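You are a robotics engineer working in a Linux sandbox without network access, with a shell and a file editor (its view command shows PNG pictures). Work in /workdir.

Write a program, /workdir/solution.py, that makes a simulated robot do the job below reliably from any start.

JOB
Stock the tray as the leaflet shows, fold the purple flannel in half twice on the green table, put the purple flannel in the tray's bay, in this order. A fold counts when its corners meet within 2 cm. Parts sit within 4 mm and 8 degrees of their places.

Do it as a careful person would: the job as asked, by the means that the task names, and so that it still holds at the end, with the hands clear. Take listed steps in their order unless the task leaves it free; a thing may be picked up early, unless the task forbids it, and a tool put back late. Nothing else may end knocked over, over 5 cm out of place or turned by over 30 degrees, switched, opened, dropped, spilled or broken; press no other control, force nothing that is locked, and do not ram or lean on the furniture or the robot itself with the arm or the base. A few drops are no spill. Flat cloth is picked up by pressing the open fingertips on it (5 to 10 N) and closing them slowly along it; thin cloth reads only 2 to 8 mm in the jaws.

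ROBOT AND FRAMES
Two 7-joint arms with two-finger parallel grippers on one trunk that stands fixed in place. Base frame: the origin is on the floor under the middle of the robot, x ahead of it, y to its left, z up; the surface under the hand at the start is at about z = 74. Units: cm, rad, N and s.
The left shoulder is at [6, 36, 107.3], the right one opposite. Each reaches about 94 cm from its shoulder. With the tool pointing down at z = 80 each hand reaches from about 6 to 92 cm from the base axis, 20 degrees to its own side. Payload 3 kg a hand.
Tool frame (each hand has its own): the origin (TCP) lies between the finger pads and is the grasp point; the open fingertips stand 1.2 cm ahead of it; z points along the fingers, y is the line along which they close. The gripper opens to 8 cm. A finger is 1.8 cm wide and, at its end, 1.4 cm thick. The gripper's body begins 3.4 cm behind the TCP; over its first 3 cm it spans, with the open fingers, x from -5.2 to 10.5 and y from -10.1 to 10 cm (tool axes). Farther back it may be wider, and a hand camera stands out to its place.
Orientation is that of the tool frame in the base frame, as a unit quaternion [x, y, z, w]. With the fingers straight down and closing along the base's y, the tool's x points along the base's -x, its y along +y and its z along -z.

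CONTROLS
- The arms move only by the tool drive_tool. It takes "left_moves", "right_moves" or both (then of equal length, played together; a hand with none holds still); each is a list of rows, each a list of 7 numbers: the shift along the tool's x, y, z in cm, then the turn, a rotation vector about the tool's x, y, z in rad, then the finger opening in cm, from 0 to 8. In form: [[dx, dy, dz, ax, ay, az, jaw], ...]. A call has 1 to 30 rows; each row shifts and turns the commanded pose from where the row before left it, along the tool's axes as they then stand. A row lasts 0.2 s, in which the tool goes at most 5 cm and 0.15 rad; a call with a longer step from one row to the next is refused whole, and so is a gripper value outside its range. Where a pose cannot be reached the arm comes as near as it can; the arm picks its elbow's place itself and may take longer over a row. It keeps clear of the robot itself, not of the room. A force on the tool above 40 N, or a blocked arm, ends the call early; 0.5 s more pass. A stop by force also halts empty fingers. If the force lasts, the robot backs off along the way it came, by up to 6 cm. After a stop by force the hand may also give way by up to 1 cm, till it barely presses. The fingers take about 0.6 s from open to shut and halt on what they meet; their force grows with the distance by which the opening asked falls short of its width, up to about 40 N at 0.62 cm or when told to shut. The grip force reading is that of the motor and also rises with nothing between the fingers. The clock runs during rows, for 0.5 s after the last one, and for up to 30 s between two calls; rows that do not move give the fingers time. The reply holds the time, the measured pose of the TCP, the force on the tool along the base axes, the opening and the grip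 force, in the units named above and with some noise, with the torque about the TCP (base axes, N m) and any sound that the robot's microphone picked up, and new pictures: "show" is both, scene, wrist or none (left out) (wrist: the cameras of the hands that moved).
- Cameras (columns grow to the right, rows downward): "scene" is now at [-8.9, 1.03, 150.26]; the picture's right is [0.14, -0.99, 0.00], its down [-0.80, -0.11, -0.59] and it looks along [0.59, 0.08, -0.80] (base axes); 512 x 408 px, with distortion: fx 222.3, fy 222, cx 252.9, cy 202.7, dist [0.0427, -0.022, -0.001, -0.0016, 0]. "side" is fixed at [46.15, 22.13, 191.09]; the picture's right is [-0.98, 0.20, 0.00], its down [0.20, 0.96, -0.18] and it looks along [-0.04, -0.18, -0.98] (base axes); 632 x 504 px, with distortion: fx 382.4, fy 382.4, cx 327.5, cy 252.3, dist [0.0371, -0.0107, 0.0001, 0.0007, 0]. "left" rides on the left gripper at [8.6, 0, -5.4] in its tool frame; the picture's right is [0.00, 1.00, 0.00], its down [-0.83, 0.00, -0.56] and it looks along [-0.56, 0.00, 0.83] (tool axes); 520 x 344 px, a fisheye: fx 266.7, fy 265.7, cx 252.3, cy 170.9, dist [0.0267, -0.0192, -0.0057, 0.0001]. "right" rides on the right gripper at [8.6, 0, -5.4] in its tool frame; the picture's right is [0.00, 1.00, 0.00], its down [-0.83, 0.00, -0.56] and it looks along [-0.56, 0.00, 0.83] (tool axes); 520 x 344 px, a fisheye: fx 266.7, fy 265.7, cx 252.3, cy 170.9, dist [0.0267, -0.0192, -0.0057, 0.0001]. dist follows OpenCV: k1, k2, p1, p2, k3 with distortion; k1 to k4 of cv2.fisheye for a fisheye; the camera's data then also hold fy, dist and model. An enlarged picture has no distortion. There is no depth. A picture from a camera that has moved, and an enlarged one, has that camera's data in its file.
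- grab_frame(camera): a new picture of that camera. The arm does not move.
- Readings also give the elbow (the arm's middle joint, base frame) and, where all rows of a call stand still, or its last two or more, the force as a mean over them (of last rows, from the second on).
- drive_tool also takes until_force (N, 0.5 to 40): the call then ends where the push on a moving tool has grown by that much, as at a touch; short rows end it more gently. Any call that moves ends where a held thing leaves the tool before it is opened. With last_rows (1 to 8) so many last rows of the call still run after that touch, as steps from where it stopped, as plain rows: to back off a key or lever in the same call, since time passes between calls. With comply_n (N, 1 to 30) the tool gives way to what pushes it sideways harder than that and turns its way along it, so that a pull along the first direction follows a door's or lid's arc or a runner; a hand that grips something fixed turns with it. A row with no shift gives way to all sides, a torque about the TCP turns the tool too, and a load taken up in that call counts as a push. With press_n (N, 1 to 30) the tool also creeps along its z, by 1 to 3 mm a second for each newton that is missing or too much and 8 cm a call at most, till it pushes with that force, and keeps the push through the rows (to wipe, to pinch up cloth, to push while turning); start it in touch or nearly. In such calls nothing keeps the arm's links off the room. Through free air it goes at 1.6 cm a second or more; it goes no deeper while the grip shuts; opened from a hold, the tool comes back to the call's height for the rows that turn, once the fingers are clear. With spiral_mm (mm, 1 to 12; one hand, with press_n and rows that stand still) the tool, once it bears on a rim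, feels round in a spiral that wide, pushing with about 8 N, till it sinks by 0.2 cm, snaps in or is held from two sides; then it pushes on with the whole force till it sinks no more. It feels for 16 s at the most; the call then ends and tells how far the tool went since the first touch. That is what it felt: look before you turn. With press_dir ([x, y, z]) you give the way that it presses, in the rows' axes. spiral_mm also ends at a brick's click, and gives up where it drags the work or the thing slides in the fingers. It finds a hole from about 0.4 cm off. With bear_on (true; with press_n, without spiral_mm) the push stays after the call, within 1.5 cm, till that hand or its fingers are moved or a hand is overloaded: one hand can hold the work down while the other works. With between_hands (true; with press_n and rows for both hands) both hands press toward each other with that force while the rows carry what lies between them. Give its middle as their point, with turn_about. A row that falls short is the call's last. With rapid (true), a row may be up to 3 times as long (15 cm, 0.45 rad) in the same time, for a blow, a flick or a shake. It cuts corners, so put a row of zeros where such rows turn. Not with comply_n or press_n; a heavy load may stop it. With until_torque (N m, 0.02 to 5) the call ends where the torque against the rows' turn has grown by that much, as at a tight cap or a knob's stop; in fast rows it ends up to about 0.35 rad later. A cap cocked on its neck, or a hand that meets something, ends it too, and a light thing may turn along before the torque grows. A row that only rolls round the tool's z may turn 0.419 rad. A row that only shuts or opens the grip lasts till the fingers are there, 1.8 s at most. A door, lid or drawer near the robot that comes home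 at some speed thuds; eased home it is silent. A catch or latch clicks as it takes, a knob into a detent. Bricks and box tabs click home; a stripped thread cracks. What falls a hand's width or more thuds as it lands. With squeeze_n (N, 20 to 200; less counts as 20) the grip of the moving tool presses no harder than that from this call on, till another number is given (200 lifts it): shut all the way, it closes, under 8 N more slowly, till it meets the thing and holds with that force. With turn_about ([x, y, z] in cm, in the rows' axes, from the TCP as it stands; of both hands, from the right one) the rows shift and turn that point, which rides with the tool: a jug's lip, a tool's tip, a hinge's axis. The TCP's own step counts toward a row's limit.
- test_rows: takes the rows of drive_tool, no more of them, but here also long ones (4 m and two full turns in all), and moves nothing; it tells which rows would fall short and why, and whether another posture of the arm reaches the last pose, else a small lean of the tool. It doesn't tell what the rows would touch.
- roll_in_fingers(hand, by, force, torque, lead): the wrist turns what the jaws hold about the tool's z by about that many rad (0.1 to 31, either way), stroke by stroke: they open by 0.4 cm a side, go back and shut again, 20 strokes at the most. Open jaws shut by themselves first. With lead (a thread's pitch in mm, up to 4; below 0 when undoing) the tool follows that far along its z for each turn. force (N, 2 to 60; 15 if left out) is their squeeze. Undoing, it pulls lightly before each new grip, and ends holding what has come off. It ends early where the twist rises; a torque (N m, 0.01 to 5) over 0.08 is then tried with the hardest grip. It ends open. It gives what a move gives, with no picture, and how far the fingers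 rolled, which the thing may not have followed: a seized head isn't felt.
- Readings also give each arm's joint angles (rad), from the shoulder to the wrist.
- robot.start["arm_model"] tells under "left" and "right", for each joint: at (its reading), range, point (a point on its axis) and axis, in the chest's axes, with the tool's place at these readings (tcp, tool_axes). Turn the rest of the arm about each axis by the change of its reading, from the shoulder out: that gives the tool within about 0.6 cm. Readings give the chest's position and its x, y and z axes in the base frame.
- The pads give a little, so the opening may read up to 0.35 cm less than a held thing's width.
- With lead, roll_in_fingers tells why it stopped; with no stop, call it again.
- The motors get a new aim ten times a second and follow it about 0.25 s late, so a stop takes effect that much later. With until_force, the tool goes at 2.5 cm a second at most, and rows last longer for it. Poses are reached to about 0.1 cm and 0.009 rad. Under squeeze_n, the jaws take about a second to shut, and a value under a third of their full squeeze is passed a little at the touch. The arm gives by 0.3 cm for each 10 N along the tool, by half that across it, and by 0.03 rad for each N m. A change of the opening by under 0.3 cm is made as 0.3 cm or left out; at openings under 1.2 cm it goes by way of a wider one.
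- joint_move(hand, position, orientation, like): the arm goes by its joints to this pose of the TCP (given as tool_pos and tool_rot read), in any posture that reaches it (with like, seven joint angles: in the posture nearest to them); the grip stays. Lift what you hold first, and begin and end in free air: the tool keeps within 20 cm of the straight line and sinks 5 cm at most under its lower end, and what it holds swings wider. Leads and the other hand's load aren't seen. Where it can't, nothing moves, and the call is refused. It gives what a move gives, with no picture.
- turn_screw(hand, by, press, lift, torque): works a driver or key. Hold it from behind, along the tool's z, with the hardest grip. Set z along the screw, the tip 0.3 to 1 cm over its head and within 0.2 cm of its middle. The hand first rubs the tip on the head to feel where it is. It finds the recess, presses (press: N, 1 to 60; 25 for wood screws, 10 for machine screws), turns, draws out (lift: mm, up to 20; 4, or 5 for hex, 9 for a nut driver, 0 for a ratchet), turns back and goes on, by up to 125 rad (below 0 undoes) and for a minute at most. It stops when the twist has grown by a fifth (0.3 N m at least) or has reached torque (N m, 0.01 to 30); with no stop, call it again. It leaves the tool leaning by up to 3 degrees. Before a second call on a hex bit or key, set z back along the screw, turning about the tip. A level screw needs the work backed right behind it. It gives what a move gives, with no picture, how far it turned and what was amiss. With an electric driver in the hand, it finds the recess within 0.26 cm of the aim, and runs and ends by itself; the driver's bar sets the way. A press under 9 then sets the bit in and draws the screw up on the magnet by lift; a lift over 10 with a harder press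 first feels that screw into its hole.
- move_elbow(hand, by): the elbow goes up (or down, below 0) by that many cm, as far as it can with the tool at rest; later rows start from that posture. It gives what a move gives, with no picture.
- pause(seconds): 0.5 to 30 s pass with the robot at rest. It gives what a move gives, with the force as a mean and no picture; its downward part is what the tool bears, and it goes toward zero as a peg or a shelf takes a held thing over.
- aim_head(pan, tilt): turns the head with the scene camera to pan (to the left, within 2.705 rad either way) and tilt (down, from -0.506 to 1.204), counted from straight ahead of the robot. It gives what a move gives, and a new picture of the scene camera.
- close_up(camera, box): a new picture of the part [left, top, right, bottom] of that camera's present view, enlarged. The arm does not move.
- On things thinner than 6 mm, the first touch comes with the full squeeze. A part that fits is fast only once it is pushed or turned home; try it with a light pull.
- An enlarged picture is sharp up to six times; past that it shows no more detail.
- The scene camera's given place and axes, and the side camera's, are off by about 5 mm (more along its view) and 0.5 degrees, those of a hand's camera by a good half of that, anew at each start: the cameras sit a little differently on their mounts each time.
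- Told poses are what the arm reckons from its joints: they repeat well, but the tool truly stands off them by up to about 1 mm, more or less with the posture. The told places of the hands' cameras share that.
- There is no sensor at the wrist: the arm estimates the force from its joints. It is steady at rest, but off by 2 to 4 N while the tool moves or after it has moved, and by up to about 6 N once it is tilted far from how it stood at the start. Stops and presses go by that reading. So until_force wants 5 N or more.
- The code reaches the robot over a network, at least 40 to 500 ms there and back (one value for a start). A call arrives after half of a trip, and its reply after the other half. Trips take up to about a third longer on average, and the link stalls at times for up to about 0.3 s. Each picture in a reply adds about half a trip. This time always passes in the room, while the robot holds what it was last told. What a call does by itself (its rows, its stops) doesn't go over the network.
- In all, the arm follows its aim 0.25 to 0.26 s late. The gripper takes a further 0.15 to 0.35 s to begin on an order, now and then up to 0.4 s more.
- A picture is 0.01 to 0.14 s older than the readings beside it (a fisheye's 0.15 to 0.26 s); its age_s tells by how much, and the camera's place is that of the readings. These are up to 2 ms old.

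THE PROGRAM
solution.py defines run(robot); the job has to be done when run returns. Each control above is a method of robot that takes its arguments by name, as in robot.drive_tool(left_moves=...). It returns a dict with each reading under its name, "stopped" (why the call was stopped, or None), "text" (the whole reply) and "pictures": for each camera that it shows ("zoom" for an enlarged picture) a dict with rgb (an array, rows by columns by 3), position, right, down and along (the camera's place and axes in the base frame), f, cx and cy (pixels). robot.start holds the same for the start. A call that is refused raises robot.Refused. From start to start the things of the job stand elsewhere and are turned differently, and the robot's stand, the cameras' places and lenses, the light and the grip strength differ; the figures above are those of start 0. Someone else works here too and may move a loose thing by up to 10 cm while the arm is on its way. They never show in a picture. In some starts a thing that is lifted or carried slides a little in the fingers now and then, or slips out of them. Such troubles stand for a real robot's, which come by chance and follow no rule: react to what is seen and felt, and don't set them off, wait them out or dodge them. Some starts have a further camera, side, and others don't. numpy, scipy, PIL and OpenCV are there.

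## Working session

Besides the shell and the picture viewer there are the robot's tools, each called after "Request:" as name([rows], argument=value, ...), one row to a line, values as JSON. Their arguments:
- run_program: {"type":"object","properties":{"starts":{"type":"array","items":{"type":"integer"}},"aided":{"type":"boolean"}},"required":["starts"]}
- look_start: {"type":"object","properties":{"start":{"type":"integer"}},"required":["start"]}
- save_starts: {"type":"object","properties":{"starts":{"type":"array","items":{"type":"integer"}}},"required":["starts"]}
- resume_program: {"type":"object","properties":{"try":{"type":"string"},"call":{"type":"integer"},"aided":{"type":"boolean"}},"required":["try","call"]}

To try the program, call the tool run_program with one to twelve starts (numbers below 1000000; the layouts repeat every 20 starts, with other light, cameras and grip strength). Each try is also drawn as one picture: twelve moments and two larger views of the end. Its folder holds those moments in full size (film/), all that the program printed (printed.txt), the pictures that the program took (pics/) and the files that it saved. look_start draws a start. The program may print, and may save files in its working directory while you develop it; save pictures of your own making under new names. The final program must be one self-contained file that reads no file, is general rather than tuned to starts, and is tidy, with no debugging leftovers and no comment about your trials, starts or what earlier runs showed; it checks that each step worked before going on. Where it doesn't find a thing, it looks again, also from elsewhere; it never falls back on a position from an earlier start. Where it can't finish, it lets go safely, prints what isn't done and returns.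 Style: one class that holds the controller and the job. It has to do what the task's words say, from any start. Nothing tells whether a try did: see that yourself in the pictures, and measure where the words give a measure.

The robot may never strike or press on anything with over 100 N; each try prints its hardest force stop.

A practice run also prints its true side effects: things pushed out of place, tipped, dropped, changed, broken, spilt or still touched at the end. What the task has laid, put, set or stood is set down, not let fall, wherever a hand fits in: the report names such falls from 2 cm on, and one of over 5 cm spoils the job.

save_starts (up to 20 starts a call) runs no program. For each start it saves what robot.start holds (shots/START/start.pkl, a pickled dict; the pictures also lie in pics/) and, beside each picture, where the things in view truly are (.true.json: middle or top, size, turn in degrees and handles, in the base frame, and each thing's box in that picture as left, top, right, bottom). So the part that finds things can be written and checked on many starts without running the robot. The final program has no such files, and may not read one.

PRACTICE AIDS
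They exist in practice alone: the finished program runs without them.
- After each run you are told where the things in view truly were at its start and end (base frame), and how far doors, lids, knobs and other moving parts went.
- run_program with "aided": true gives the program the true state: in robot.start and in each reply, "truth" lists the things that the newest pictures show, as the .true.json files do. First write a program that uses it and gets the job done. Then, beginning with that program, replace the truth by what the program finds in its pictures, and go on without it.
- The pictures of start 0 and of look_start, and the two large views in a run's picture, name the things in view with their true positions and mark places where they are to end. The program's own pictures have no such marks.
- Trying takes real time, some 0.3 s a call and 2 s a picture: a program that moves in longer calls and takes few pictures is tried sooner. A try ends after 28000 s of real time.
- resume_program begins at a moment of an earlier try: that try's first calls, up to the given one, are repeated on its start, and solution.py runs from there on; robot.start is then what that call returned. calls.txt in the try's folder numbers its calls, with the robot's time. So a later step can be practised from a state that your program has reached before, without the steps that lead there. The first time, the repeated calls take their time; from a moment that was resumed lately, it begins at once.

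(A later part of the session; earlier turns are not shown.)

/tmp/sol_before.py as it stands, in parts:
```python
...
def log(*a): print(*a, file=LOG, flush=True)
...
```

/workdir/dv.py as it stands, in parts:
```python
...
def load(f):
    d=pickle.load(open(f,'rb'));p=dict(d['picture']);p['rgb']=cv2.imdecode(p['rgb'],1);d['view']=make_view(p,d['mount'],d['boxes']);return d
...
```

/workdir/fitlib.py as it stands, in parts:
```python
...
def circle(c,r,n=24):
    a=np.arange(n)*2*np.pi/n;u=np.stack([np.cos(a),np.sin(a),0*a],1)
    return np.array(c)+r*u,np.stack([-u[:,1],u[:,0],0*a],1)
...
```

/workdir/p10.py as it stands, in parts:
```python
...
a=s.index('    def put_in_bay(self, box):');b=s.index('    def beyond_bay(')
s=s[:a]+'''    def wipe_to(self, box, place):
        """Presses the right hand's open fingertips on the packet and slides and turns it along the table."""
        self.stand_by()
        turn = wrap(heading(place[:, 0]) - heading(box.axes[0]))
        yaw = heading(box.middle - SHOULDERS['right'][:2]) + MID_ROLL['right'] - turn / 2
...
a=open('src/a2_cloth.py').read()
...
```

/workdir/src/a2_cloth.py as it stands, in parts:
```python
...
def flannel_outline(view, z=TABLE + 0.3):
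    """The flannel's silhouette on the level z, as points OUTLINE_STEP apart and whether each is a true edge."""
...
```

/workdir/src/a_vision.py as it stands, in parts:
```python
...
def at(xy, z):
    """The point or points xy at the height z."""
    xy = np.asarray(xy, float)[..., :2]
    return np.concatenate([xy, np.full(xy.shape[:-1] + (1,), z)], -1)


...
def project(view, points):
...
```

```bash
cd /workdir; cat src/a2_cloth.py src/e_main.py src/z_debug.py
```

```text
def find_table(view):
    """The x of the table's front edge, and the y as far to the right as its top, green or in glare, goes on."""
    points = at(grid(np.arange(10, 90, 0.5), np.arange(-120, 0, 0.5)), TABLE)
    top = share(view, 'table', points) + share(view, 'flannel', points) > 0.08
    rows = top[:, 140:].mean(1)
    front = max(range(12, 100), key=lambda row: rows[row:row + 12].sum() - rows[row - 12:row].sum())
    top |= sample(view.colour[..., 2], project(view, points)) > 0.1
    gaps = np.flatnonzero(gaussian_filter1d(top[front + 8:front + 40].mean(0), 2) < 0.25)
    return points[front, max(gaps, default=0), :2]


def flannel_outline(view, z=TABLE + 0.3):
    """The flannel's silhouette on the level z, as points OUTLINE_STEP apart and whether each is a true edge."""
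    def largest_patch(xs, ys):
        points = at(grid(xs, ys), z)
        pixels = project(view, points)
        purple = np.uint8(sample(view.colours['flannel'], pixels) * in_picture(view, pixels) > 0.5)
        purple = cv2.morphologyEx(purple, cv2.MORPH_CLOSE, np.ones((3, 3), np.uint8))
        contours = cv2.findContours(purple, cv2.RETR_EXTERNAL, cv2.CHAIN_APPROX_NONE)[0]
        contour = max(contours, key=cv2.contourArea, default=np.zeros((0, 1, 2), int))[:, 0]
        return points[contour[:, 1], contour[:, 0], :2]

    rough = largest_patch(np.arange(10, 110, 0.5), np.arange(-110, 70, 0.5))
    if len(rough) < 30:
        return None
    edge = largest_patch(*[np.arange(low - 1.5, high + 1.5, 0.08) for low, high in zip(rough.min(0), rough.max(0))])
    edge = gaussian_filter1d(edge, 2, axis=0, mode='wrap')
    area = cv2.contourArea(np.float32(edge), oriented=True)
    edge = edge[::1 if area > 0 else -1]
    points, tangents = trace(edge, int(cv2.arcLength(np.float32(edge), True) / OUTLINE_STEP))
    beside = at(points + 0.4 * tangents[:, ::-1] * (1, -1), z)
    return SimpleNamespace(points=points, tangents=tangents, seen=in_sight(view, beside), area=abs(area),
                           middle=(points.min(0) + points.max(0)) / 2)


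def line_through(points):
    """A point of the line that fits the points, its direction along them, and their largest distance from it."""
    middle = points.mean(0)
    way, across = np.linalg.svd(points - middle, full_matrices=False)[2]
    return middle, way * np.sign(way @ (points[-1] - points[0])), abs((points - middle) @ across).max()


def outline_corners(outline):
    """The outline's corners in its order. A corner of flat, single cloth has a flaw of about 1 or less."""
    points, count = outline.points, len(outline.points)
    before, after = (unit(np.roll(points, way * round(2 / OUTLINE_STEP), axis=0) - points) for way in (1, -1))
    bend = ((before * after).sum(1) + 1) * (after[:, 0] * before[:, 1] > after[:, 1] * before[:, 0])
    corners = []
    for i in np.flatnonzero((bend > 0.35) & (bend == maximum_filter1d(bend, round(4 / OUTLINE_STEP), mode='wrap'))):
        sides = [(i + way * np.arange(round(0.7 / OUTLINE_STEP), round(5 / OUTLINE_STEP))) % count for way in (-1, 1)]
        sides = [side[np.logical_and.accumulate(outline.seen[side])] for side in sides]
        if min(map(len, sides)) * OUTLINE_STEP < 1.2:
            continue
        (a, u, wave_a), (b, v, wave_b) = (line_through(points[side]) for side in sides)
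        angle = np.degrees(np.arccos(np.clip(u @ v, -1, 1)))
        if 35 < angle < 140:
            tip = a + u * np.linalg.solve(np.stack([u, -v], 1), b - a)[0]
            blunt = norm(points - tip, axis=1).min()
            corners.append(SimpleNamespace(
                index=i, tip=tip if blunt < 0.8 else points[i], inward=unit(u + v),
                flaw=abs(angle - 90) / 15 + blunt / 0.5 + (wave_a + wave_b) / 0.5))
    return corners


def outline_flanks(outline):
    """The rim's farthest points in eight directions, which serve as corners where no real one will do."""
    ways = bearing(np.arange(0, 360, 45)).T
    return [SimpleNamespace(tip=outline.points[i], inward=-way, flaw=4.0)
            for way, i in zip(ways, (outline.points @ ways.T).argmax(0)) if outline.seen[i]]


def flannel_edges(outline, corners):
    """Pairs of corners, best first, that a whole and fairly straight edge of the flannel joins."""
    pairs = []
    for a, b in itertools.permutations(corners, 2):
        length, chord = (b.index - a.index) % len(outline.points) * OUTLINE_STEP, norm(a.tip - b.tip)
        if abs(length - SIDE) < 2.5 and chord > 0.85 * SIDE and max(a.flaw, b.flaw) < 3.5:
            pairs.append((a.flaw + b.flaw + abs(length - SIDE) + (length - chord) / 2, a, b))
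    return [pair[1:] for pair in sorted(pairs, key=lambda pair: pair[0])]


def side_offset(outline, start, along, inward, length, reach):
    """How far inward of its expected line a side of the flannel runs; None if it doesn't show within reach."""
    far, off = (outline.points - start) @ along, (outline.points - start) @ inward
    side = outline.seen & (far > 0.6) & (far < length) & (abs(off) < reach)
    side &= (outline.tangents[:, ::-1] * (-1, 1)) @ inward > 0.9
    return np.median(off[side]) if side.sum() * OUTLINE_STEP >= 1.2 else None


def fit_corner(outline, tip, sides, lengths=(9, 9)):
    """Fits a square corner that is expected at tip, its sides along the given directions; None if they don't show."""
    for reach in (2.2, 0.9):
        offsets = [outline and side_offset(outline, tip, along, inward, length, reach)
                   for along, inward, length in zip(sides, sides[::-1], lengths)]
        if None in offsets:
            return None
        tip = tip + offsets[0] * sides[1] + offsets[1] * sides[0]
    return tip


def flannel_box(outline, yaw):
    """The rectangle round the outline whose depth runs nearest to yaw, and how well the outline fills it."""
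    along = bearing(wrap(cv2.minAreaRect(np.float32(outline.points))[2], yaw, 90))
    axes = np.array([along, along[::-1] * (-1, 1)])
    low, high = np.percentile(outline.points @ axes.T, (3, 97), axis=0)
    return SimpleNamespace(middle=(low + high) / 2 @ axes, axes=axes, size=high - low,
                           fill=outline.area / np.prod(high - low))


def flannel_moved(before, after, near):
    """Whether two views disagree on where the flannel lies about that place."""
    points = at(grid(span(8, 0.4), span(8, 0.4)) + near, TABLE + 0.4)
    seen = in_sight(before, points) & in_sight(after, points)
    changed = (share(before, 'flannel', points) > 0.5) != (share(after, 'flannel', points) > 0.5)
    log('    changed %.2f' % ((changed & seen).sum() / seen.sum()))  #DBG
    return (changed & seen).sum() > 0.13 * seen.sum()

    # ------------------------------------------------------------ the whole job

    def clear_hands(self):
        """Lowers whatever a hand still holds until it bears, lets go of it, and parks both arms."""
        for hand in SHOULDERS:
            if self.jaw[hand] == 0 and self.gap(hand) > 0.12:
                X = self.tool(hand)
                self.move(hand, [raised(X, TABLE + 2 - X[2, 3])], step=1, until_force=6)
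                self.grip(hand, min(self.gap(hand) + 2, 8))
                self.move(hand, [raised(self.tool(hand), 10)], step=2.5)
        self.park()

    def do(self):
        stored = False
        try:
            self.set_up()
            self.stock_tray()
            self.check_tray()
            self.stock_tray()
            self.park(); self.look('scene'); final(self)  #DBG
            stored = self.fold_and_store()
            self.park('right')
            self.check_tray()
        except (LookupError, self.robot.Refused) as trouble:
            import traceback; log(traceback.format_exc()[-900:])  #DBG
            print('Stopped:', trouble)
        self.clear_hands()
        cloth(self, self.look('scene'), 'end'); final(self); log('END', stored, len(self.stocked), 't', self.reading['t'])  #DBG
        missing = [f'the {name} bottle' if name in BOTTLES else f'the {name}' for name in SHAPES
                   if name not in self.stocked] + ['the folded flannel'] * (not stored)
        print('Not in its place: ' + ', '.join(missing) if missing else 'The tray is stocked and holds the folded flannel.')


def run(robot):
    WelcomeTrayJob(robot).do()


import pickle, os
np.set_printoptions(precision=2, suppress=True, linewidth=200)
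LOG = open('log.txt', 'w'); TRUTH = {}; COUNT = [0]
NM = {'yellow': 'little yellow bottle', 'black': 'little black bottle', 'pink': 'little pink bottle', 'green': 'little green bottle', 'tumbler': 'blue tumbler', 'dish': 'soap dish', 'soap': 'guest soap', 'tray': 'welcome tray', 'cloth': 'purple flannel'}
def log(*a): print(*a, file=LOG, flush=True)
def note(job, reply):
    for t in reply.get('truth', []): TRUTH[t['name']] = t
def err(name, X):
    t = TRUTH.get(NM[name])
    if t is None or X is None: return '' if X is None else 'at %s' % X[:3, 3]
    m = apply(X, (0, 0, 1.4) if name == 'tray' else SHAPES[name].middle)
    a = heading(X[:, 0]) - t['yaw'] + (90 if name in BOTTLES else -90)
    return 'E%s y%.0f t%.0f/%d' % (m - t['centre'], 0 if name == 'tumbler' else wrap(a, 0, 360 if name in BOTTLES else 180), tilt_of(X), t['tilt'])
def dev(A, B):
    D = A @ inv(B); return '%s%s' % (D[:3, 3], np.degrees(Rotation.from_matrix(D[:3, :3]).as_rotvec()).round(0))
def dump(job, view, name, X, **more):
    COUNT[0] += 1; pic = dict(view.picture); pic['rgb'] = cv2.imencode('.png', view.rgb)[1]
    log('      #%d' % COUNT[0]) if False else None
    pickle.dump(dict(picture=pic, mount=view.mount.copy(), boxes=view.boxes, name=name, X=X, parts=dict(job.parts), tray=job.tray, tool={h: job.tool(h) for h in SHOULDERS}, truth=dict(TRUTH), line=LOG.tell(), **more), open('d%03d.pkl' % COUNT[0], 'wb'))
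def final(job):
    tr = TRUTH.get('welcome tray')
    if tr is None: return
    X = standing(tr['centre'], tr['yaw'] + 90)
    for n in SHAPES:
        t = TRUTH[NM[n]]; g = X @ inv(job.tray) @ job.goal(n)
        log('FINAL', n, apply(inv(g), t['centre']) - SHAPES[n].middle, 'yaw', t['yaw'] - tr['yaw'], 'tilt', t['tilt'])
_run = run
def run(robot):
    import traceback
    try: _run(robot)
    except Exception:
        log(traceback.format_exc()[-900:]); print('EXC')
SPOIL = (0,)
def cloth(job, view, tag, **more):
    t = TRUTH.get('purple flannel'); s = ''
    if t:
        C = np.array(t['own_corners']); s = 'open %s own %s' % (t.get('lies_open'), C.tolist())
        if tag == 'see' and job.folds:
            D = norm(C[:, None, :2] - C[None, :, :2], axis=-1)
            s += ' GAP %.2f' % (D.max() if job.folds == 2 else np.sort(D, axis=1)[:, 1].max())
    log('  ' + tag, s); dump(job, view, 'cloth', None, **more)
```

```bash
cd /workdir; sed -n 180,452p src/c_job.py
```

```text
        """Points all over the things on the table."""
        return np.vstack([apply(self.leaflet, LEAFLET_SKIN), apply(self.tray, TRAY_SKIN)]
                         + [apply(X, SHAPES[name].skin) for name, X in self.parts.items() if name not in but])

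    def part_boxes(self, but=None):
        """What may hide the given part or, without one, the tray."""
        boxes = [(X, SHAPES[name].low, SHAPES[name].high) for name, X in self.parts.items() if name != but]
        return boxes + [(self.tray, *block) for block in TRAY_BLOCKS if but]

    def ground(self, name, xy):
        """The height of what a part with its middle over xy rests on."""
        x, y, _ = apply(inv(self.tray), at(xy, 0))
        if abs(x) > 11 or abs(y) > 18:
            return TABLE
        if name == 'soap' and 'dish' in self.parts and norm(xy[:2] - self.parts['dish'][:2, 3]) < 1.5:
            return self.parts['dish'][2, 3] + 0.5
        sockets = HOLES if name in BOTTLES else [TUMBLER_HOLE] if name == 'tumbler' else [RECESS]
        if y < 3 or norm(np.array(sockets) - (x, y), axis=1).min() < 0.6:
            return TABLE + FLOOR
        return TABLE + (1.4 if x < 0 and y < 12.4 else DECK)

    def survey(self):
        """Finds the tray, the leaflet and the parts with the head's camera, turning it until they show."""
        self.park()
        for pan, tilt in ((0.1, 0.88), (0.35, 0.8), (-0.2, 0.8), (0.1, 0.65)):
            self.reading = self.robot.aim_head(pan=pan, tilt=tilt)
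            self.scene = self.look('scene')
            tray = find_tray(self.scene)
            if self.order is None:
                self.leaflet = None
                self.scene = self.view_of('scene', self.scene.picture)
                leaflet = find_leaflet(self.scene)
                if leaflet is not None:
                    rim = apply(leaflet, FACE_CORNERS * (1, 1.1, 1.05))
                    self.order = read_leaflet(self.look_closer('scene', self.scene, rim), leaflet)
                    self.leaflet = leaflet
                    self.scene = self.view_of('scene', self.scene.picture)
            if tray is not None and self.order is not None:
                if self.tray is None or apart(tray, self.tray)[0] > 1.5:
                    self.move_tray(tray)
                return
        raise LookupError('the tray or the leaflet was not found')

    def survey_parts(self):
        """Looks over the whole table in enlarged pictures for the parts that aren't in their places yet."""
        self.survey()
        centres = [self.tray[:3, 3] + (-8, y, 0) for y in (27, -5, -37)]
        views = [self.look_closer('scene', self.scene, centre + grid((-19, 16), (-19, 19), [0]).reshape(-1, 3))
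                 for centre in centres]
        for name in set(SHAPES) - self.stocked:
            found = [self.match(view, name, xy) for view, centre in zip(views, centres)
                     for xy in colour_spots(view, name, centre, (34, 28))
                     if self.on_table(xy) and all(norm(xy - other) > 3 for other in self.not_at[name])]
            merit, X = max(found, key=lambda match: match[0] - 0.15 * (match[1][2, 3] > TABLE + 0.3), default=(0, None))
            self.parts.pop(name, None)
            self.votes.pop(name, None)
            if merit > 0.5:
                self.parts[name] = X
                log('survey', name, '%.2f' % merit, err(name, X))  #DBG
        around = np.vstack([disc(radius, TABLE) for radius in (1.5, 4)])
        spots = apply(self.tray, at(grid((-19, -10, 0), np.arange(-37, 38, 9.0)).reshape(-1, 2), 0))
        self.spare_spots = [spot for spot in spots if share(self.scene, 'table', around + at(spot, 0)).mean() > 0.8]

    def on_table(self, xy):
        """Whether the table or the tray shows on nearly all sides of the place."""
        around = at(xy, 0) + np.stack([disc(radius, TABLE) for radius in (2.5, 4, 5.5, 7)])
        ground = sum(share(self.scene, colour, around) for colour in ('table', 'wood', 'flannel'))
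        return (ground.max(0) > 0.5).mean() > 0.55

    def match(self, view, name, xy):
        """The merit and the pose of the part if it stands, lies or leans near xy."""
        close = view.picture.get('model') == 'fisheye'
        boxes, z = self.part_boxes(name) if close else (), self.ground(name, xy)
        merit, X = match_part(view, name, xy, z, False, boxes)
        if merit < 0.78 and name != 'dish':
            fallen = match_part(view, name, xy, z, True, boxes)
            if fallen[0] > merit + (0.15 if name == 'soap' else 0.05):
                merit, X = fallen
        if close and 0.4 < merit < 0.85 and self.touches_tray(name, X):
            low = min(self.ground(name, xy + 2.5 * bearing(way)) for way in range(0, 360, 90))
            leaning = match_leaning(view, name, X, low, boxes)
            if leaning[0] > max(merit + 0.07, 0.75) and tilt_of(leaning[1]) > UPRIGHT + 2:
                return leaning
        return merit, X

    def touches_tray(self, name, X):
        """Whether the part is at a wall of the tray or on its deck."""
        return norm(apply(inv(self.tray) @ X, SHAPES[name].skin)[:, None, :2] - TRAY_SKIN[:, :2], axis=-1).min() < 1

    def sight(self, name, view):
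        """Finds the part in a hand's view, where it was or else nearby, and notes its pose."""
        shape, before = SHAPES[name], self.parts.get(name)
        near = view.eye if before is None else apply(before, shape.middle)
        merit, X = (0, None) if before is None else fit_part(view, name, before, self.part_boxes(name))
        seated = merit > 0.65 and apart(X, self.goal(name))[0] < 0.6
        if before is not None and merit < 0.85 and not seated:
            merit, X = max((merit, X), self.match(view, name, near[:2]), key=lambda match: match[0])
        if merit < 0.72 and not seated:
            for xy in colour_spots(view, name, near, (24, 24)):
                merit, X = max((merit, X), self.match(view, name, xy), key=lambda match: match[0])
        if merit < 0.55:
            log('  not seen', name, '%.2f' % merit); dump(self, view, name, X)  #DBG
            return False
        if before is None or norm(apply(X, shape.middle) - near) > 1:
            self.votes.pop(name, None)
        if tilt_of(X) < UPRIGHT and name in BOTTLES:
            X = self.turn_by_label(name, view, standing(X[:2, 3], 0, X[2, 3]))
        elif tilt_of(X) < UPRIGHT and before is not None:
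            turn = heading(before[:, 0]) - heading(X[:, 0])
            X = X @ pose(turn=(0, 0, turn if shape.round else 180 * round(turn / 180)))
        self.parts[name] = X
        log('  sight', name, '%.2f' % merit, err(name, X)); dump(self, view, name, X)  #DBG
        return True

    def turn_by_label(self, name, view, X):
        boxes = self.part_boxes(name)
        self.votes[name] = self.votes.get(name, 0) + label_votes(view, X, boxes)
        turn, doubt = label_turn(self.votes[name])
        X = X @ pose(turn=(0, 0, turn))
        if doubt < 12:
            X = fit_flat([view], part_lines(BOTTLE, True), X, (4, 3, 2), (0.2, 0.2, 1.5), boxes)[0]
        return X

    def sight_neighbours(self, name, view):
        """Finds anew the loose parts that stand close to the given one, or that have been moved there."""
        place = self.parts[name][:3, 3]
        for other in sorted(set(self.parts) - self.stocked - {name}):
            X, shape = self.parts[other], SHAPES[other]
            spots = [(0.78, xy) for xy in colour_spots(view, other, place, (13, 13))[:1]
                     if 3.5 < norm(xy - apply(X, shape.middle)[:2]) < 14]
            if (tilt_of(X) < UPRIGHT and norm(X[:3, 3] - place) < 12
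                    and in_sight(view, apply(X, shape.skin), self.part_boxes(other)).mean() > 0.6):
                spots.append((0.72, X[:2, 3]))
            for least, xy in spots:
                merit, found = self.match(view, other, xy)
                if merit > least and tilt_of(found) < UPRIGHT:
                    if apart(X, found)[0] > 1: log('  MOVED', other, '%.2f' % merit, err(other, found))  #DBG
                    self.parts[other] = found

    def sight_tray(self, view, boxes=()):
        """Fits the tray anew in a hand's view; the parts in it go along."""
        boxes = self.part_boxes() + list(boxes)
        X, support = fit_flat([view], tray_lines, self.tray, (7, 4, 3, 2), (0.3, 0.3, 1), boxes)
        for turns, shifts in ((span(4, 1), level_shifts(2, 0.15)), (span(20, 2), level_shifts(11, 0.4))):
            if support < 0.8:
                poses = [self.tray @ pose(turn=(0, 0, turn)) for turn in turns]
                start = search(view, tray_lines, poses, shifts, 'wood', (0, 0, DECK), boxes)[1]
                found = fit_flat([view], tray_lines, start, (7, 4, 3, 2), boxes=boxes)
                X, support = found if found[1] > support + 0.1 else (X, support)
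        log('  tray %.2f' % support, err('tray', X)); dump(self, view, 'tray', X)  #DBG
        if support > 0.63:
            self.move_tray(X)
        return support > 0.63

    def move_tray(self, X):
        for name in self.stocked & set(self.parts):
            self.parts[name] = X @ inv(self.tray) @ self.parts[name]
        self.tray = X

    def calibrate(self, camera, views, free_tray):
        """Fits how the camera truly sits on its mount, from views of the tray."""
        mount, tray = self.mounts[camera], self.tray
        before = mount.copy()

        def place(x):
            mount[:] = before + x[:6]
            return tray @ pose(at(x[6:], 0), (0, 0, x[8])) if free_tray else tray

        spread = ([0.5] * 6 if camera == 'scene' else [0.3] * 6) + [1, 1, 2] * free_tray
        x, support = fit_edges(views, tray_lines, place, spread, (9, 6, 4, 3, 2, 2), self.part_boxes())
        self.tray = place(x if support > 0.55 else 0 * x)
        for view in views:
            view.eye = camera_frame(view)[0]
        log('calibrate', camera, mount, '%.2f' % support, err('tray', self.tray))  #DBG
        return support > 0.55

    def calibrate_hand(self, hand, target, stations):
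        """Views the tray from the stations (yaw, distance, pitch) that the hand can get to."""
        views = []
        for station in stations:
            X = self.viewpoint(apply(self.tray, target), *station)
            if self.strain(hand, X, 8, self.obstacles(), 2) < np.inf and self.travel(hand, X, 8):
                views.append(self.look(hand))
                if hand == 'left' and len(views) == 1:
                    self.tray = search(views[0], tray_lines, [self.tray @ pose(turn=(0, 0, turn))
                                                              for turn in span(6, 1)], level_shifts(5, 0.25))[1]
        return len(views) > 1 and self.calibrate(hand, views, hand == 'left')

    def calibrate_head(self):
        """Brings the head's camera into line with where the left hand has seen the tray."""
        view = self.look_closer('scene', self.look('scene'), apply(self.tray, TRAY_SKIN * 1.3))
        seen = search(view, tray_lines, [self.tray], level_shifts(4, 0.15))[1]
        right, down = project(view, seen[:3, 3]) - project(view, self.tray[:3, 3])
        self.mounts['scene'][3:5] += np.degrees((-down, right)) / view.picture['f']
        self.calibrate('scene', [view], False)

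    # ------------------------------------------------------------ stocking the tray

    def strain(self, hand, X, opening, obstacles, least=0.2):
        """A cost for bringing the hand to X along its fingers: infinite if it doesn't fit or can't reach."""
        reach = min(reach_margin(hand, X), reach_margin(hand, X @ HOVER))
        boxes = hand_boxes(X, opening)
        if reach < 0 or corners_of(boxes)[:, 2].min() < TABLE + 0.1:
            return np.inf
        near = obstacles[norm(obstacles - X[:3, 3], axis=1) < 28]
        near = np.vstack([near + back * X[:3, 2] for back in (0, 2.5, 5, 7.5)] + [[(0, 0, 0)]])
        room = np.array([box_distance(box, near).min() for box in boxes])
        if room.min() < least:
            return np.inf
        return 1 / room[:6].min() + 0.3 / room[6:].min() + 1 / (reach + 1)

    def goal(self, name):
        """Where the leaflet wants the part; the bottles' labels face the tray's front."""
        if name in BOTTLES:
            return self.tray @ standing(HOLES[self.order.index(name)], 180, FLOOR)
        if name == 'tumbler':
            return self.tray @ standing(TUMBLER_HOLE, 0, FLOOR)
        return self.tray @ standing(RECESS, 0, FLOOR + 0.5 * (name == 'soap'))

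    def release_pose(self, name, turn):
        """The part's pose when the jaws open. The hand leans away from the bottles to get the soap low enough."""
        if name == 'soap':
            return self.goal(name) @ pose((0.12, 0.1, 0.42), (SOAP_LEAN, 0, 0)) @ pose(turn=(0, 0, turn))
        return self.goal(name) @ pose(turn=(0, 0, turn))

    def picks(self, name, *without):
        """The grasps that the left hand can make of the part as it rests now, as (cost, grasp), cheapest first."""
        X, obstacles, picks = self.parts[name], self.obstacles(name, *without), []
        skin, others = apply(X, SHAPES[name].skin[::5]), self.part_boxes(name)[:len(self.parts) - 1]
        for grasp in GRASPS[name]:
            if (tilt_of(X @ grasp.pose) > 140 and (grasp.width > 1 or tilt_of(X) < UPRIGHT)
                    and (abs((X @ grasp.pose)[2, 1]) < 0.09 or not SHAPES[name].round or tilt_of(X) < 45)):
                Y = hand_at(X, grasp)
                cost = self.strain('left', Y, grasp.opening, obstacles) + abs(grasp.pitch) / 60
                cost += 10 * abs((X @ grasp.pose)[2, 1]) + abs(wrist_roll('left', Y) + 20) / 400
                cost += 2 * (grasp.opening < grasp.width + 1) + 5 * hidden(apply(Y, EYE), skin, others).mean()
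                picks.append((cost + min(apart(self.tool('left'), Y)[1], 30) / 150, grasp))
        return sorted((pick for pick in picks if pick[0] < np.inf), key=lambda pick: pick[0])

    def plan(self, name, aside):
        """A grasp that takes the part to its place or else to a spare spot, where it can be gripped anew.

        aside is None, or the place that the part only has to be taken away from.
        """
        picks, options = self.picks(name), []
        finals = [pick for pick in picks if pick[1].final and aside is None and tilt_of(self.parts[name]) < UPRIGHT]
        turns = range(0, 360, 30) if name == 'tumbler' else (0,) if name in BOTTLES else (0, 180)
        obstacles = self.obstacles(name)
        for (cost, grasp), turn in itertools.product(finals[:4 if name == 'tumbler' else None], turns):
            end = self.release_pose(name, turn) @ grasp.pose
            yaw = abs(yaw_and_lean(inv(self.tray) @ end)[0])
            # A label that is seen from a little to the side shows one of its edges sharply.
            off = abs(yaw - 35) + 50 * (yaw < 20) if name in BOTTLES else yaw if name == 'tumbler' else 0
            if off < 90:
                cost += self.strain('left', end, grasp.width + 1, obstacles, 0.1) + off / 50
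                options.append(SimpleNamespace(cost=cost, grasp=grasp, turn=turn, spot=None))
        if all(option.cost == np.inf for option in options):
            for cost, grasp in picks[:8]:
                cost_there, spot = self.spare_pose(name, grasp, aside)
                options.append(SimpleNamespace(cost=cost + cost_there, grasp=grasp, turn=None, spot=spot))
        return min((option for option in options if option.cost < np.inf), key=lambda option: option.cost, default=None)

    def spare_pose(self, name, grasp, aside=None):
        """The cost and the pose for standing the part on a free spot or, failing that, for laying it there."""
        shape, obstacles, options = SHAPES[name], self.obstacles(name), [(np.inf, None)]
        attitudes = [(0, np.eye(4))]
        if shape.round:
            attitudes.append((20, resting_poses(shape, (0, 0), 0, True)[0]))
        elif name == 'soap':
            attitudes += [(2, pose((0, 0, 0.9), (lean, 0, 0))) for lean in (-35, 35)]
        spots = [(0, apply(self.tray, at(BAY, FLOOR)))] + [(1, spot) for spot in self.spare_spots]
        spots = [(off_bay, spot) for off_bay, spot in spots if norm(obstacles[:, :2] - spot[:2], axis=1).min() > 7
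                 and (aside is None or norm(spot - aside) > 17)]
```

```bash
cd /workdir; tail -25 runs/040_start98/log.txt | cut -c1-220; echo ------; grep -n "^soap" runs/040_start122/log.txt; awk '/^soap t/{f=1} f' runs/040_start122/log.txt | head -90 | cut -c1-170
```

```text
    pinch 1 0.65 0.7 9.9 15.5 z1.53 z1.67
  LAY FLAT False
  see open 1.0 own [[70.0, 4.5, 74.3], [65.4, -24.2, 74.5], [36.0, -19.8, 74.6], [41.1, 9.2, 74.5]]
  see open 1.0 own [[70.0, 4.5, 74.3], [65.4, -24.2, 74.5], [36.0, -19.8, 74.6], [41.1, 9.2, 74.5]]
  see open 1.0 own [[70.0, 4.5, 74.3], [65.4, -24.2, 74.5], [36.0, -19.8, 74.6], [41.1, 9.2, 74.5]]
  see open 1.0 own [[70.0, 4.5, 74.3], [65.4, -24.2, 74.5], [36.0, -19.8, 74.6], [41.1, 9.2, 74.5]]
  see open 1.0 own [[70.0, 4.5, 74.3], [65.4, -24.2, 74.5], [36.0, -19.8, 74.6], [41.1, 9.2, 74.5]]
Traceback (most recent call last):
  File "solution.py", line 1950, in do
    stored = self.fold_and_store()
  File "solution.py", line 1912, in fold_and_store
    outline = self.see_flannel(hand)
  File "solution.py", line 1535, in see_flannel
    raise LookupError('the flannel was not found')
LookupError: the flannel was not found

  end open 1.0 own [[70.0, 4.5, 74.3], [65.4, -24.2, 74.5], [36.0, -19.8, 74.6], [41.1, 9.2, 74.5]]
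FINAL yellow [-0.1 -0.1  0. ] yaw 1.0 tilt 0
FINAL black [-0.1 -0.1  0. ] yaw 0.0 tilt 0
FINAL pink [ 0.  -0.1  0. ] yaw -2.0 tilt 0
FINAL green [-0.1 -0.1  0. ] yaw 0.0 tilt 0
FINAL tumbler [-0.  0.  0.] yaw 20.0 tilt 0
FINAL dish [0.1  0.18 0.  ] yaw 0.0 tilt 0
FINAL soap [ 0.2   0.18 -0.  ] yaw 180.0 tilt 0
END False 7 t 510.8
------
100:soap t 222.1
109:soap t 242.3
153:soap t 352.5
189:soap t 430.7
279:soap t 623.8
284:soap t 632.6
289:soap t 639.5
294:soap t 646.3
299:soap t 653.1
soap t 222.1
  plan cost 3.2 pitch 0 yaw -158 place yaw 0
  sight soap 0.71 E[-0.05 -0.04  0.  ] y0 t0/0
  held 0.68 0.90 0.90 dev [-0.14 -0.04  0.26][-0.  0.  0.] E[-0.22 -0.11 -0.18] y0 t0/0
  grip 3.53 27.8
  STOP stopped in row 22 (left hand): the held thing left the tool; the commanded pose is now the measured one
  LOST 0.0
  sight soap 0.90 E[ 0.71 -0.2  -1.2 ] y-1 t17/0
  check [ 1.97 -5.23  0.56] turn -28.4 doubt 0
soap t 242.3
  plan cost 10.7 pitch 22 yaw 63 spot [ 41.74 -10.    74.  ] tilt 0
  sight soap 0.60 E[ 1.09  1.5  -1.4 ] y2 t0/0
  no plan
  sight soap 0.88 E[ 0.38 -0.23 -1.3 ] y2 t17/0
  no plan
  sight soap 0.95 E[ 0.09 -0.24 -0.74] y7 t32/0
  aside black
  plan cost 2.5 pitch 0 yaw -30 spot [ 41.74 -10.    74.  ] tilt 0
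  sight black 0.81 E[ 0.12 -0.06  0.  ] y0 t0/0
  plan cost 2.3 pitch 0 yaw -29 spot [ 41.74 -10.    74.  ] tilt 0
  sight black 0.82 E[ 0.12 -0.05  0.  ] y-0 t0/0
  held 0.64 0.79 0.57 dev [-0.05  0.09 -0.01][0. 1. 0.] E[ 0.17 -0.07  0.02] y-1 t2/0
  grip 2.61 28.2
  held 0.69 0.85 0.62 dev [-0.02  0.05 -0.03][-0.  0. -1.] E[ 0.01 -0.05  0.08] y-0 t0/1
  down (0, 0) above 0.07 [0.1, -0.4, 0.6]
  sight black 0.83 E[0.01 0.02 0.  ] y-1 t0/0
  check [16.22 52.13 -0.6 ] turn -31.0 doubt 4
  plan cost 6.0 pitch 0 yaw -24 spot [60.53 19.96 74.6 ] tilt 0
  sight soap 0.66 E[-0.1   0.07 -0.74] y2 t32/0
  plan cost 5.3 pitch 0 yaw -29 spot [60.53 19.96 74.6 ] tilt 0
  sight soap 0.68 E[ 5.74 -2.34 -2.2 ] y-76 t0/0
  plan cost 4.5 pitch 22 yaw 77 spot [41.39 62.   74.  ] tilt 0
  not seen soap 0.48
survey black 0.79 E[0.33 0.09 0.  ] y-151 t0/0
  sight soap 0.87 E[ 1.52 -1.51 -2.2 ] y4 t0/0
  no plan
  sight soap 0.85 E[ 0.54 -0.23 -2.2 ] y1 t0/0
  no plan
  sight soap 0.92 E[ 0.05 -0.23 -0.7 ] y7 t31/0
black t 322.2
  plan cost 1.4 pitch 0 yaw -82 place yaw -30
  sight black 0.81 E[0.08 0.01 0.  ] y1 t0/0
  plan cost 1.3 pitch 0 yaw -59 place yaw -30
  sight black 0.80 E[ 0.11 -0.    0.  ] y-0 t0/0
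  held 0.70 0.79 0.53 dev [ 0.05  0.01 -0.17][ 0.  0. -1.] E[0.08 0.07 0.16] y1 t0/0
  label turn 0 doubt 2 E[ 0.14 -0.02  0.  ] y0 t0/0
  grip 2.61 27.9
  held 0.66 0.73 0.65 dev [ 0.08  0.01 -0.24][0. 0. 0.] E[-0.06  0.07  0.21] y0 t1/1
  tray 0.96 E[0.18 0.14 0.  ] y0 t0/0
  down (0, 0) above 0.21 [0.5, -0.3, 2.4]
  tray 0.89 E[0.21 0.15 0.  ] y0 t0/0
  sight black 0.81 E[0.07 0.06 0.  ] y-21 t0/0
  check [-0.07 -0.03  0.  ] turn -20.2 doubt 34
soap t 352.5
  no plan
  sight soap 0.94 E[ 0.23 -0.02 -0.7 ] y1 t31/0
  no plan
  sight soap 0.95 E[ 0.1  -0.17 -0.7 ] y5 t31/0
  aside black
  plan cost 2.5 pitch 0 yaw -40 spot [50.63 -9.93 74.  ] tilt 0
  sight black 0.75 E[0.1  0.03 0.  ] y-1 t0/0
  plan cost 2.3 pitch 0 yaw -30 spot [41.63 -9.95 74.  ] tilt 0
  sight black 0.81 E[0.09 0.03 0.  ] y-2 t0/0
  held 0.65 0.79 0.63 dev [-0.09  0.12  0.03][ 0.  2. -1.] E[ 0.16  0.03 -0.01] y-2 t2/0
  grip 2.61 28.3
  held 0.71 0.86 0.56 dev [ 0.03  0.02 -0.  ][-0.  1. -2.] E[ 0.06 -0.06  0.02] y-0 t0/0
  down (0, 0) above 0.05 [-0.2, -1.6, 1.8]
  sight black 0.81 E[ 0.   -0.03  0.  ] y-1 t0/0
  check [16.46 52.05 -0.6 ] turn -31.0 doubt 4
  plan cost 4.7 pitch 0 yaw -25 spot [60.66 20.   74.6 ] tilt 0
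  sight soap 0.77 E[ 3.19 -1.05 -1.02] y16 t34/0
  no plan
  sight soap 0.88 E[ 0.31 -0.09 -1.33] y1 t20/0
  plan cost 5.3 pitch 0 yaw -27 spot [60.66 20.   74.6 ] tilt 0
  sight soap 0.69 E[ 2.18 -0.84 -1.4 ] y-1 t0/0
  no plan
  sight soap 0.86 E[ 0.14 -0.26 -1.26] y-0 t14/0
black t 403.4
  plan cost 1.3 pitch 0 yaw -61 place yaw -30
  sight black 0.82 E[ 0.02 -0.02  0.  ] y-0 t0/0
  held 0.70 0.82 0.81 dev [ 0.08  0.02 -0.16][ 0. -0. -1.] E[-0.    0.03  0.17] y1 t0/0
  label turn 0 doubt 2 E[ 0.07 -0.09  0.  ] y0 t0/0
  grip 2.61 27.5
  held 0.66 0.77 0.63 dev [ 0.07  0.04 -0.14][ 0.  1. -0.] E[0.   0.02 0.22] y0 t1/0
  tray 0.96 E[0.22 0.14 0.  ] y0 t0/0
  down (0, 0) above 0.18 [-1.7, 0.1, 2.8]
  tray 0.90 E[0.23 0.15 0.  ] y0 t0/0
  sight black 0.77 E[ 0.1 -0.   0. ] y-2 t0/0
  check [-0.09  0.03  0.  ] turn -2.4 doubt 4
soap t 430.7
```

```bash
cd /workdir; cat dv.py | head -40; cat cv.py | head -40; cat t7.py | head -40
```

```text
# view dumps: python3 dv.py run_dir 'regex' [max] -> v/a.png ; draws model lines
import sys,pickle,glob,re,cv2,numpy as np
src=open('src/a_vision.py').read()+(open('src/a2_cloth.py').read() if glob.glob('src/a2_cloth.py') else '')+open('src/b_plan.py').read();exec(src)
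def load(f):
    d=pickle.load(open(f,'rb'));p=dict(d['picture']);p['rgb']=cv2.imdecode(p['rgb'],1);d['view']=make_view(p,d['mount'],d['boxes']);return d
def draw(d,z=1.5):
    v=d['view'];im=cv2.resize(v.rgb,None,fx=z,fy=z,interpolation=cv2.INTER_CUBIC)
    if d['X'] is not None and (d['name'] in SHAPES or d['name']=='tray'):
        L=tray_lines if d['name']=='tray' else part_lines(SHAPES[d['name']])
        P=apply(d['X'],L(v,d['X'])[0]);s=in_sight(v,P)
        for q,ok in zip(project(v,P),s): cv2.circle(im,tuple(int(t) for t in (q+.5)*z),1,(255,0,0) if ok else (0,0,255),-1)
    return im
if __name__=='__main__':
    run=sys.argv[1];L=open(run+'/log.txt','rb').read();out=[]
    for f in sorted(glob.glob(run+'/d*.pkl')):
        n=pickle.load(open(f,'rb'))['line'];line=L[:n].decode().splitlines()[-1]
        if re.search(sys.argv[2],line+' '+f[-8:]):
            print(f[-8:],line[:100]);im=draw(load(f),1.2);cv2.putText(im,f[-8:-4],(5,20),0,.6,(255,255,0),2);out.append(im)
            if len(out)>=(int(sys.argv[3]) if len(sys.argv)>3 else 4): break
    while len(out)%2: out.append(out[0]*0)
    cv2.imwrite('v/a.png',np.vstack([np.hstack(out[i:i+2]) for i in range(0,len(out),2)])[...,::-1])
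from dv import *
def show_cloth(v,C=None,size=50,px=9,centre=None,marks=()):
    o=flannel_outline(v)
    c=centre if centre is not None else o.middle if o is not None else v.eye[:2]
    xs=c[0]-span(size/2,1/px);ys=c[1]-span(size/2,1/px);P=project(v,at(grid(xs,ys),74.3));im=(sample(v.rgb,P)*in_picture(v,P)[...,None]).astype(np.uint8)
    im=np.uint8(255*(im/255.)**.7)
    q=lambda p:(int((ys[0]-p[1])*px),int((xs[0]-p[0])*px))
    if o is not None:
        for p,s in zip(o.points[::2],o.seen[::2]): im[np.clip(q(p)[1],0,len(im)-1),np.clip(q(p)[0],0,len(im)-1)]=(255,255,0) if s else (0,0,255)
        K=outline_corners(o)
        for k in K: cv2.line(im,q(k.tip),q(k.tip+3*k.inward),(255,0,0),1);cv2.putText(im,'%.1f'%k.flaw,q(k.tip-2.5*k.inward+(0,1.5)),0,.45,(200,0,0),1)
        for a,b in flannel_edges(o,K): cv2.line(im,q(a.tip),q(b.tip),(0,255,255),1)
    if C is not None:
        for i,p in enumerate(C): cv2.circle(im,q(p),3,(0,255,0),1);cv2.putText(im,str(i),q(np.array(p[:2])+(-.3,-.6)),0,.4,(0,255,0),1)
    for p in marks: cv2.drawMarker(im,q(p),(255,128,0),0,8)
    return im
def mont(out,cols,f='v/a.png'):
    while len(out)%cols: out.append(out[0]*0)
    cv2.imwrite(f,np.vstack([np.hstack(out[i:i+cols]) for i in range(0,len(out),cols)])[...,::-1])
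if __name__=='__main__':
    # python3 cv.py regex cols size run...
    out=[];size=int(sys.argv[3]);cols=int(sys.argv[2])
    for run in sys.argv[4:]:
        L=open(run+'/log.txt','rb').read()
        for f in sorted(glob.glob(run+'/d*.pkl')):
            d=pickle.load(open(f,'rb'));line=L[:d['line']].decode().splitlines()[-1]
            if d['name']=='cloth' and re.search(sys.argv[1],line+' '+f[-8:]) and len(out)<24:
                d=load(f);t=d['truth'].get('purple flannel');im=show_cloth(d['view'],t and t['own_corners'],size,1500//cols/size,d.get('centre'),d.get('marks',()))
                cv2.putText(im,run.split('start')[-1]+' '+f[-7:-4]+line[:22],(3,14),0,.45,(0,0,0),1);out.append(im)
    mont(out,cols)
import sys,glob,pickle,re,os
os.makedirs('/tmp/w',exist_ok=True);S=open('solution.py').read();os.chdir('/tmp/w');exec(S);os.chdir('/workdir')
def log(*a): print(*a)
def dump(*a,**k): pass
def dumps(run,pat):
    L=open(run+'/log.txt','rb').read()
    for f in sorted(glob.glob(run+'/d*.pkl')):
        d=pickle.load(open(f,'rb'));line=L[:d['line']].decode().splitlines()[-1]
        if re.search(pat,line):
            p=dict(d['picture']);p['rgb']=cv2.imdecode(p['rgb'],1);d['view']=make_view(p,d['mount'],d['boxes']);TRUTH.update(d['truth'])
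            j=WelcomeTrayJob.__new__(WelcomeTrayJob);j.tray=d['tray'];j.parts=d['parts'];j.votes={};j.stocked=set();j.order=list(BOTTLES);d['job']=j
            yield f,line,d
if __name__=='__main__':
  for k in (29,31,32):
    n=0
    for f,line,d in dumps(f'runs/021_start{k}','sight (dish|soap) 0.[678]|tray 0.[0-6]'):
        j=d['job'];n+=1
        if n>7:break
        print(f[-8:],line[:60],'->',end='')
        if d['name']=='tray':
            j.sight_tray(d['view'],[(d['tool']['left'],(-3,-2,-1),(3,2,2.4))] if 'soap' not in j.parts else [])
        else:
            if apart(j.parts[d['name']],j.goal(d['name']))[0]<2: j.parts[d['name']]=j.goal(d['name'])
            j.sight(d['name'],d['view'])
```

```bash
cd /workdir; python3 - <<'E'
from dv import *
run='runs/040_start98';L=open(run+'/log.txt','rb').read();out=[]
fs=sorted(glob.glob(run+'/d*.pkl'))[-6:]
for f in fs[::2]+fs[1:2]:
    d=load(f);v=d['view'];o=flannel_outline(v);print(f,o and o.seen.mean(),o and o.area, d['tool']['left'][:3,3], d['tool']['right'][:3,3])
    im=v.rgb.copy()
    if o is not None and v.rgb.shape[0]==344:
        for q,s in zip(project(v,at(o.points,74.3)),o.seen): cv2.circle(im,tuple(int(t) for t in q),1,(255,255,0) if s else (0,0,255),-1)
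    out.append(cv2.resize(im,(650,430)))
cv2.imwrite('v/a.png',np.vstack([np.hstack(out[:2]),np.hstack(out[2:])])[...,::-1])
E
```

```text
runs/040_start98/d080.pkl 0.9627749576988156 894.049912893089 [60.9  49.95 96.24] [ 48.62 -11.27 118.42]
runs/040_start98/d082.pkl 0.9644670050761421 895.1820580138194 [60.9  49.94 96.24] [ 52.52  -8.11 118.41]
runs/040_start98/d084.pkl 0.9644670050761421 894.3515048489742 [60.91 49.94 96.24] [ 52.59  -8.21 118.33]
runs/040_start98/d081.pkl 0.9644670050761421 894.9788320624361 [60.9  49.98 96.24] [ 52.6   -8.12 118.35]
```

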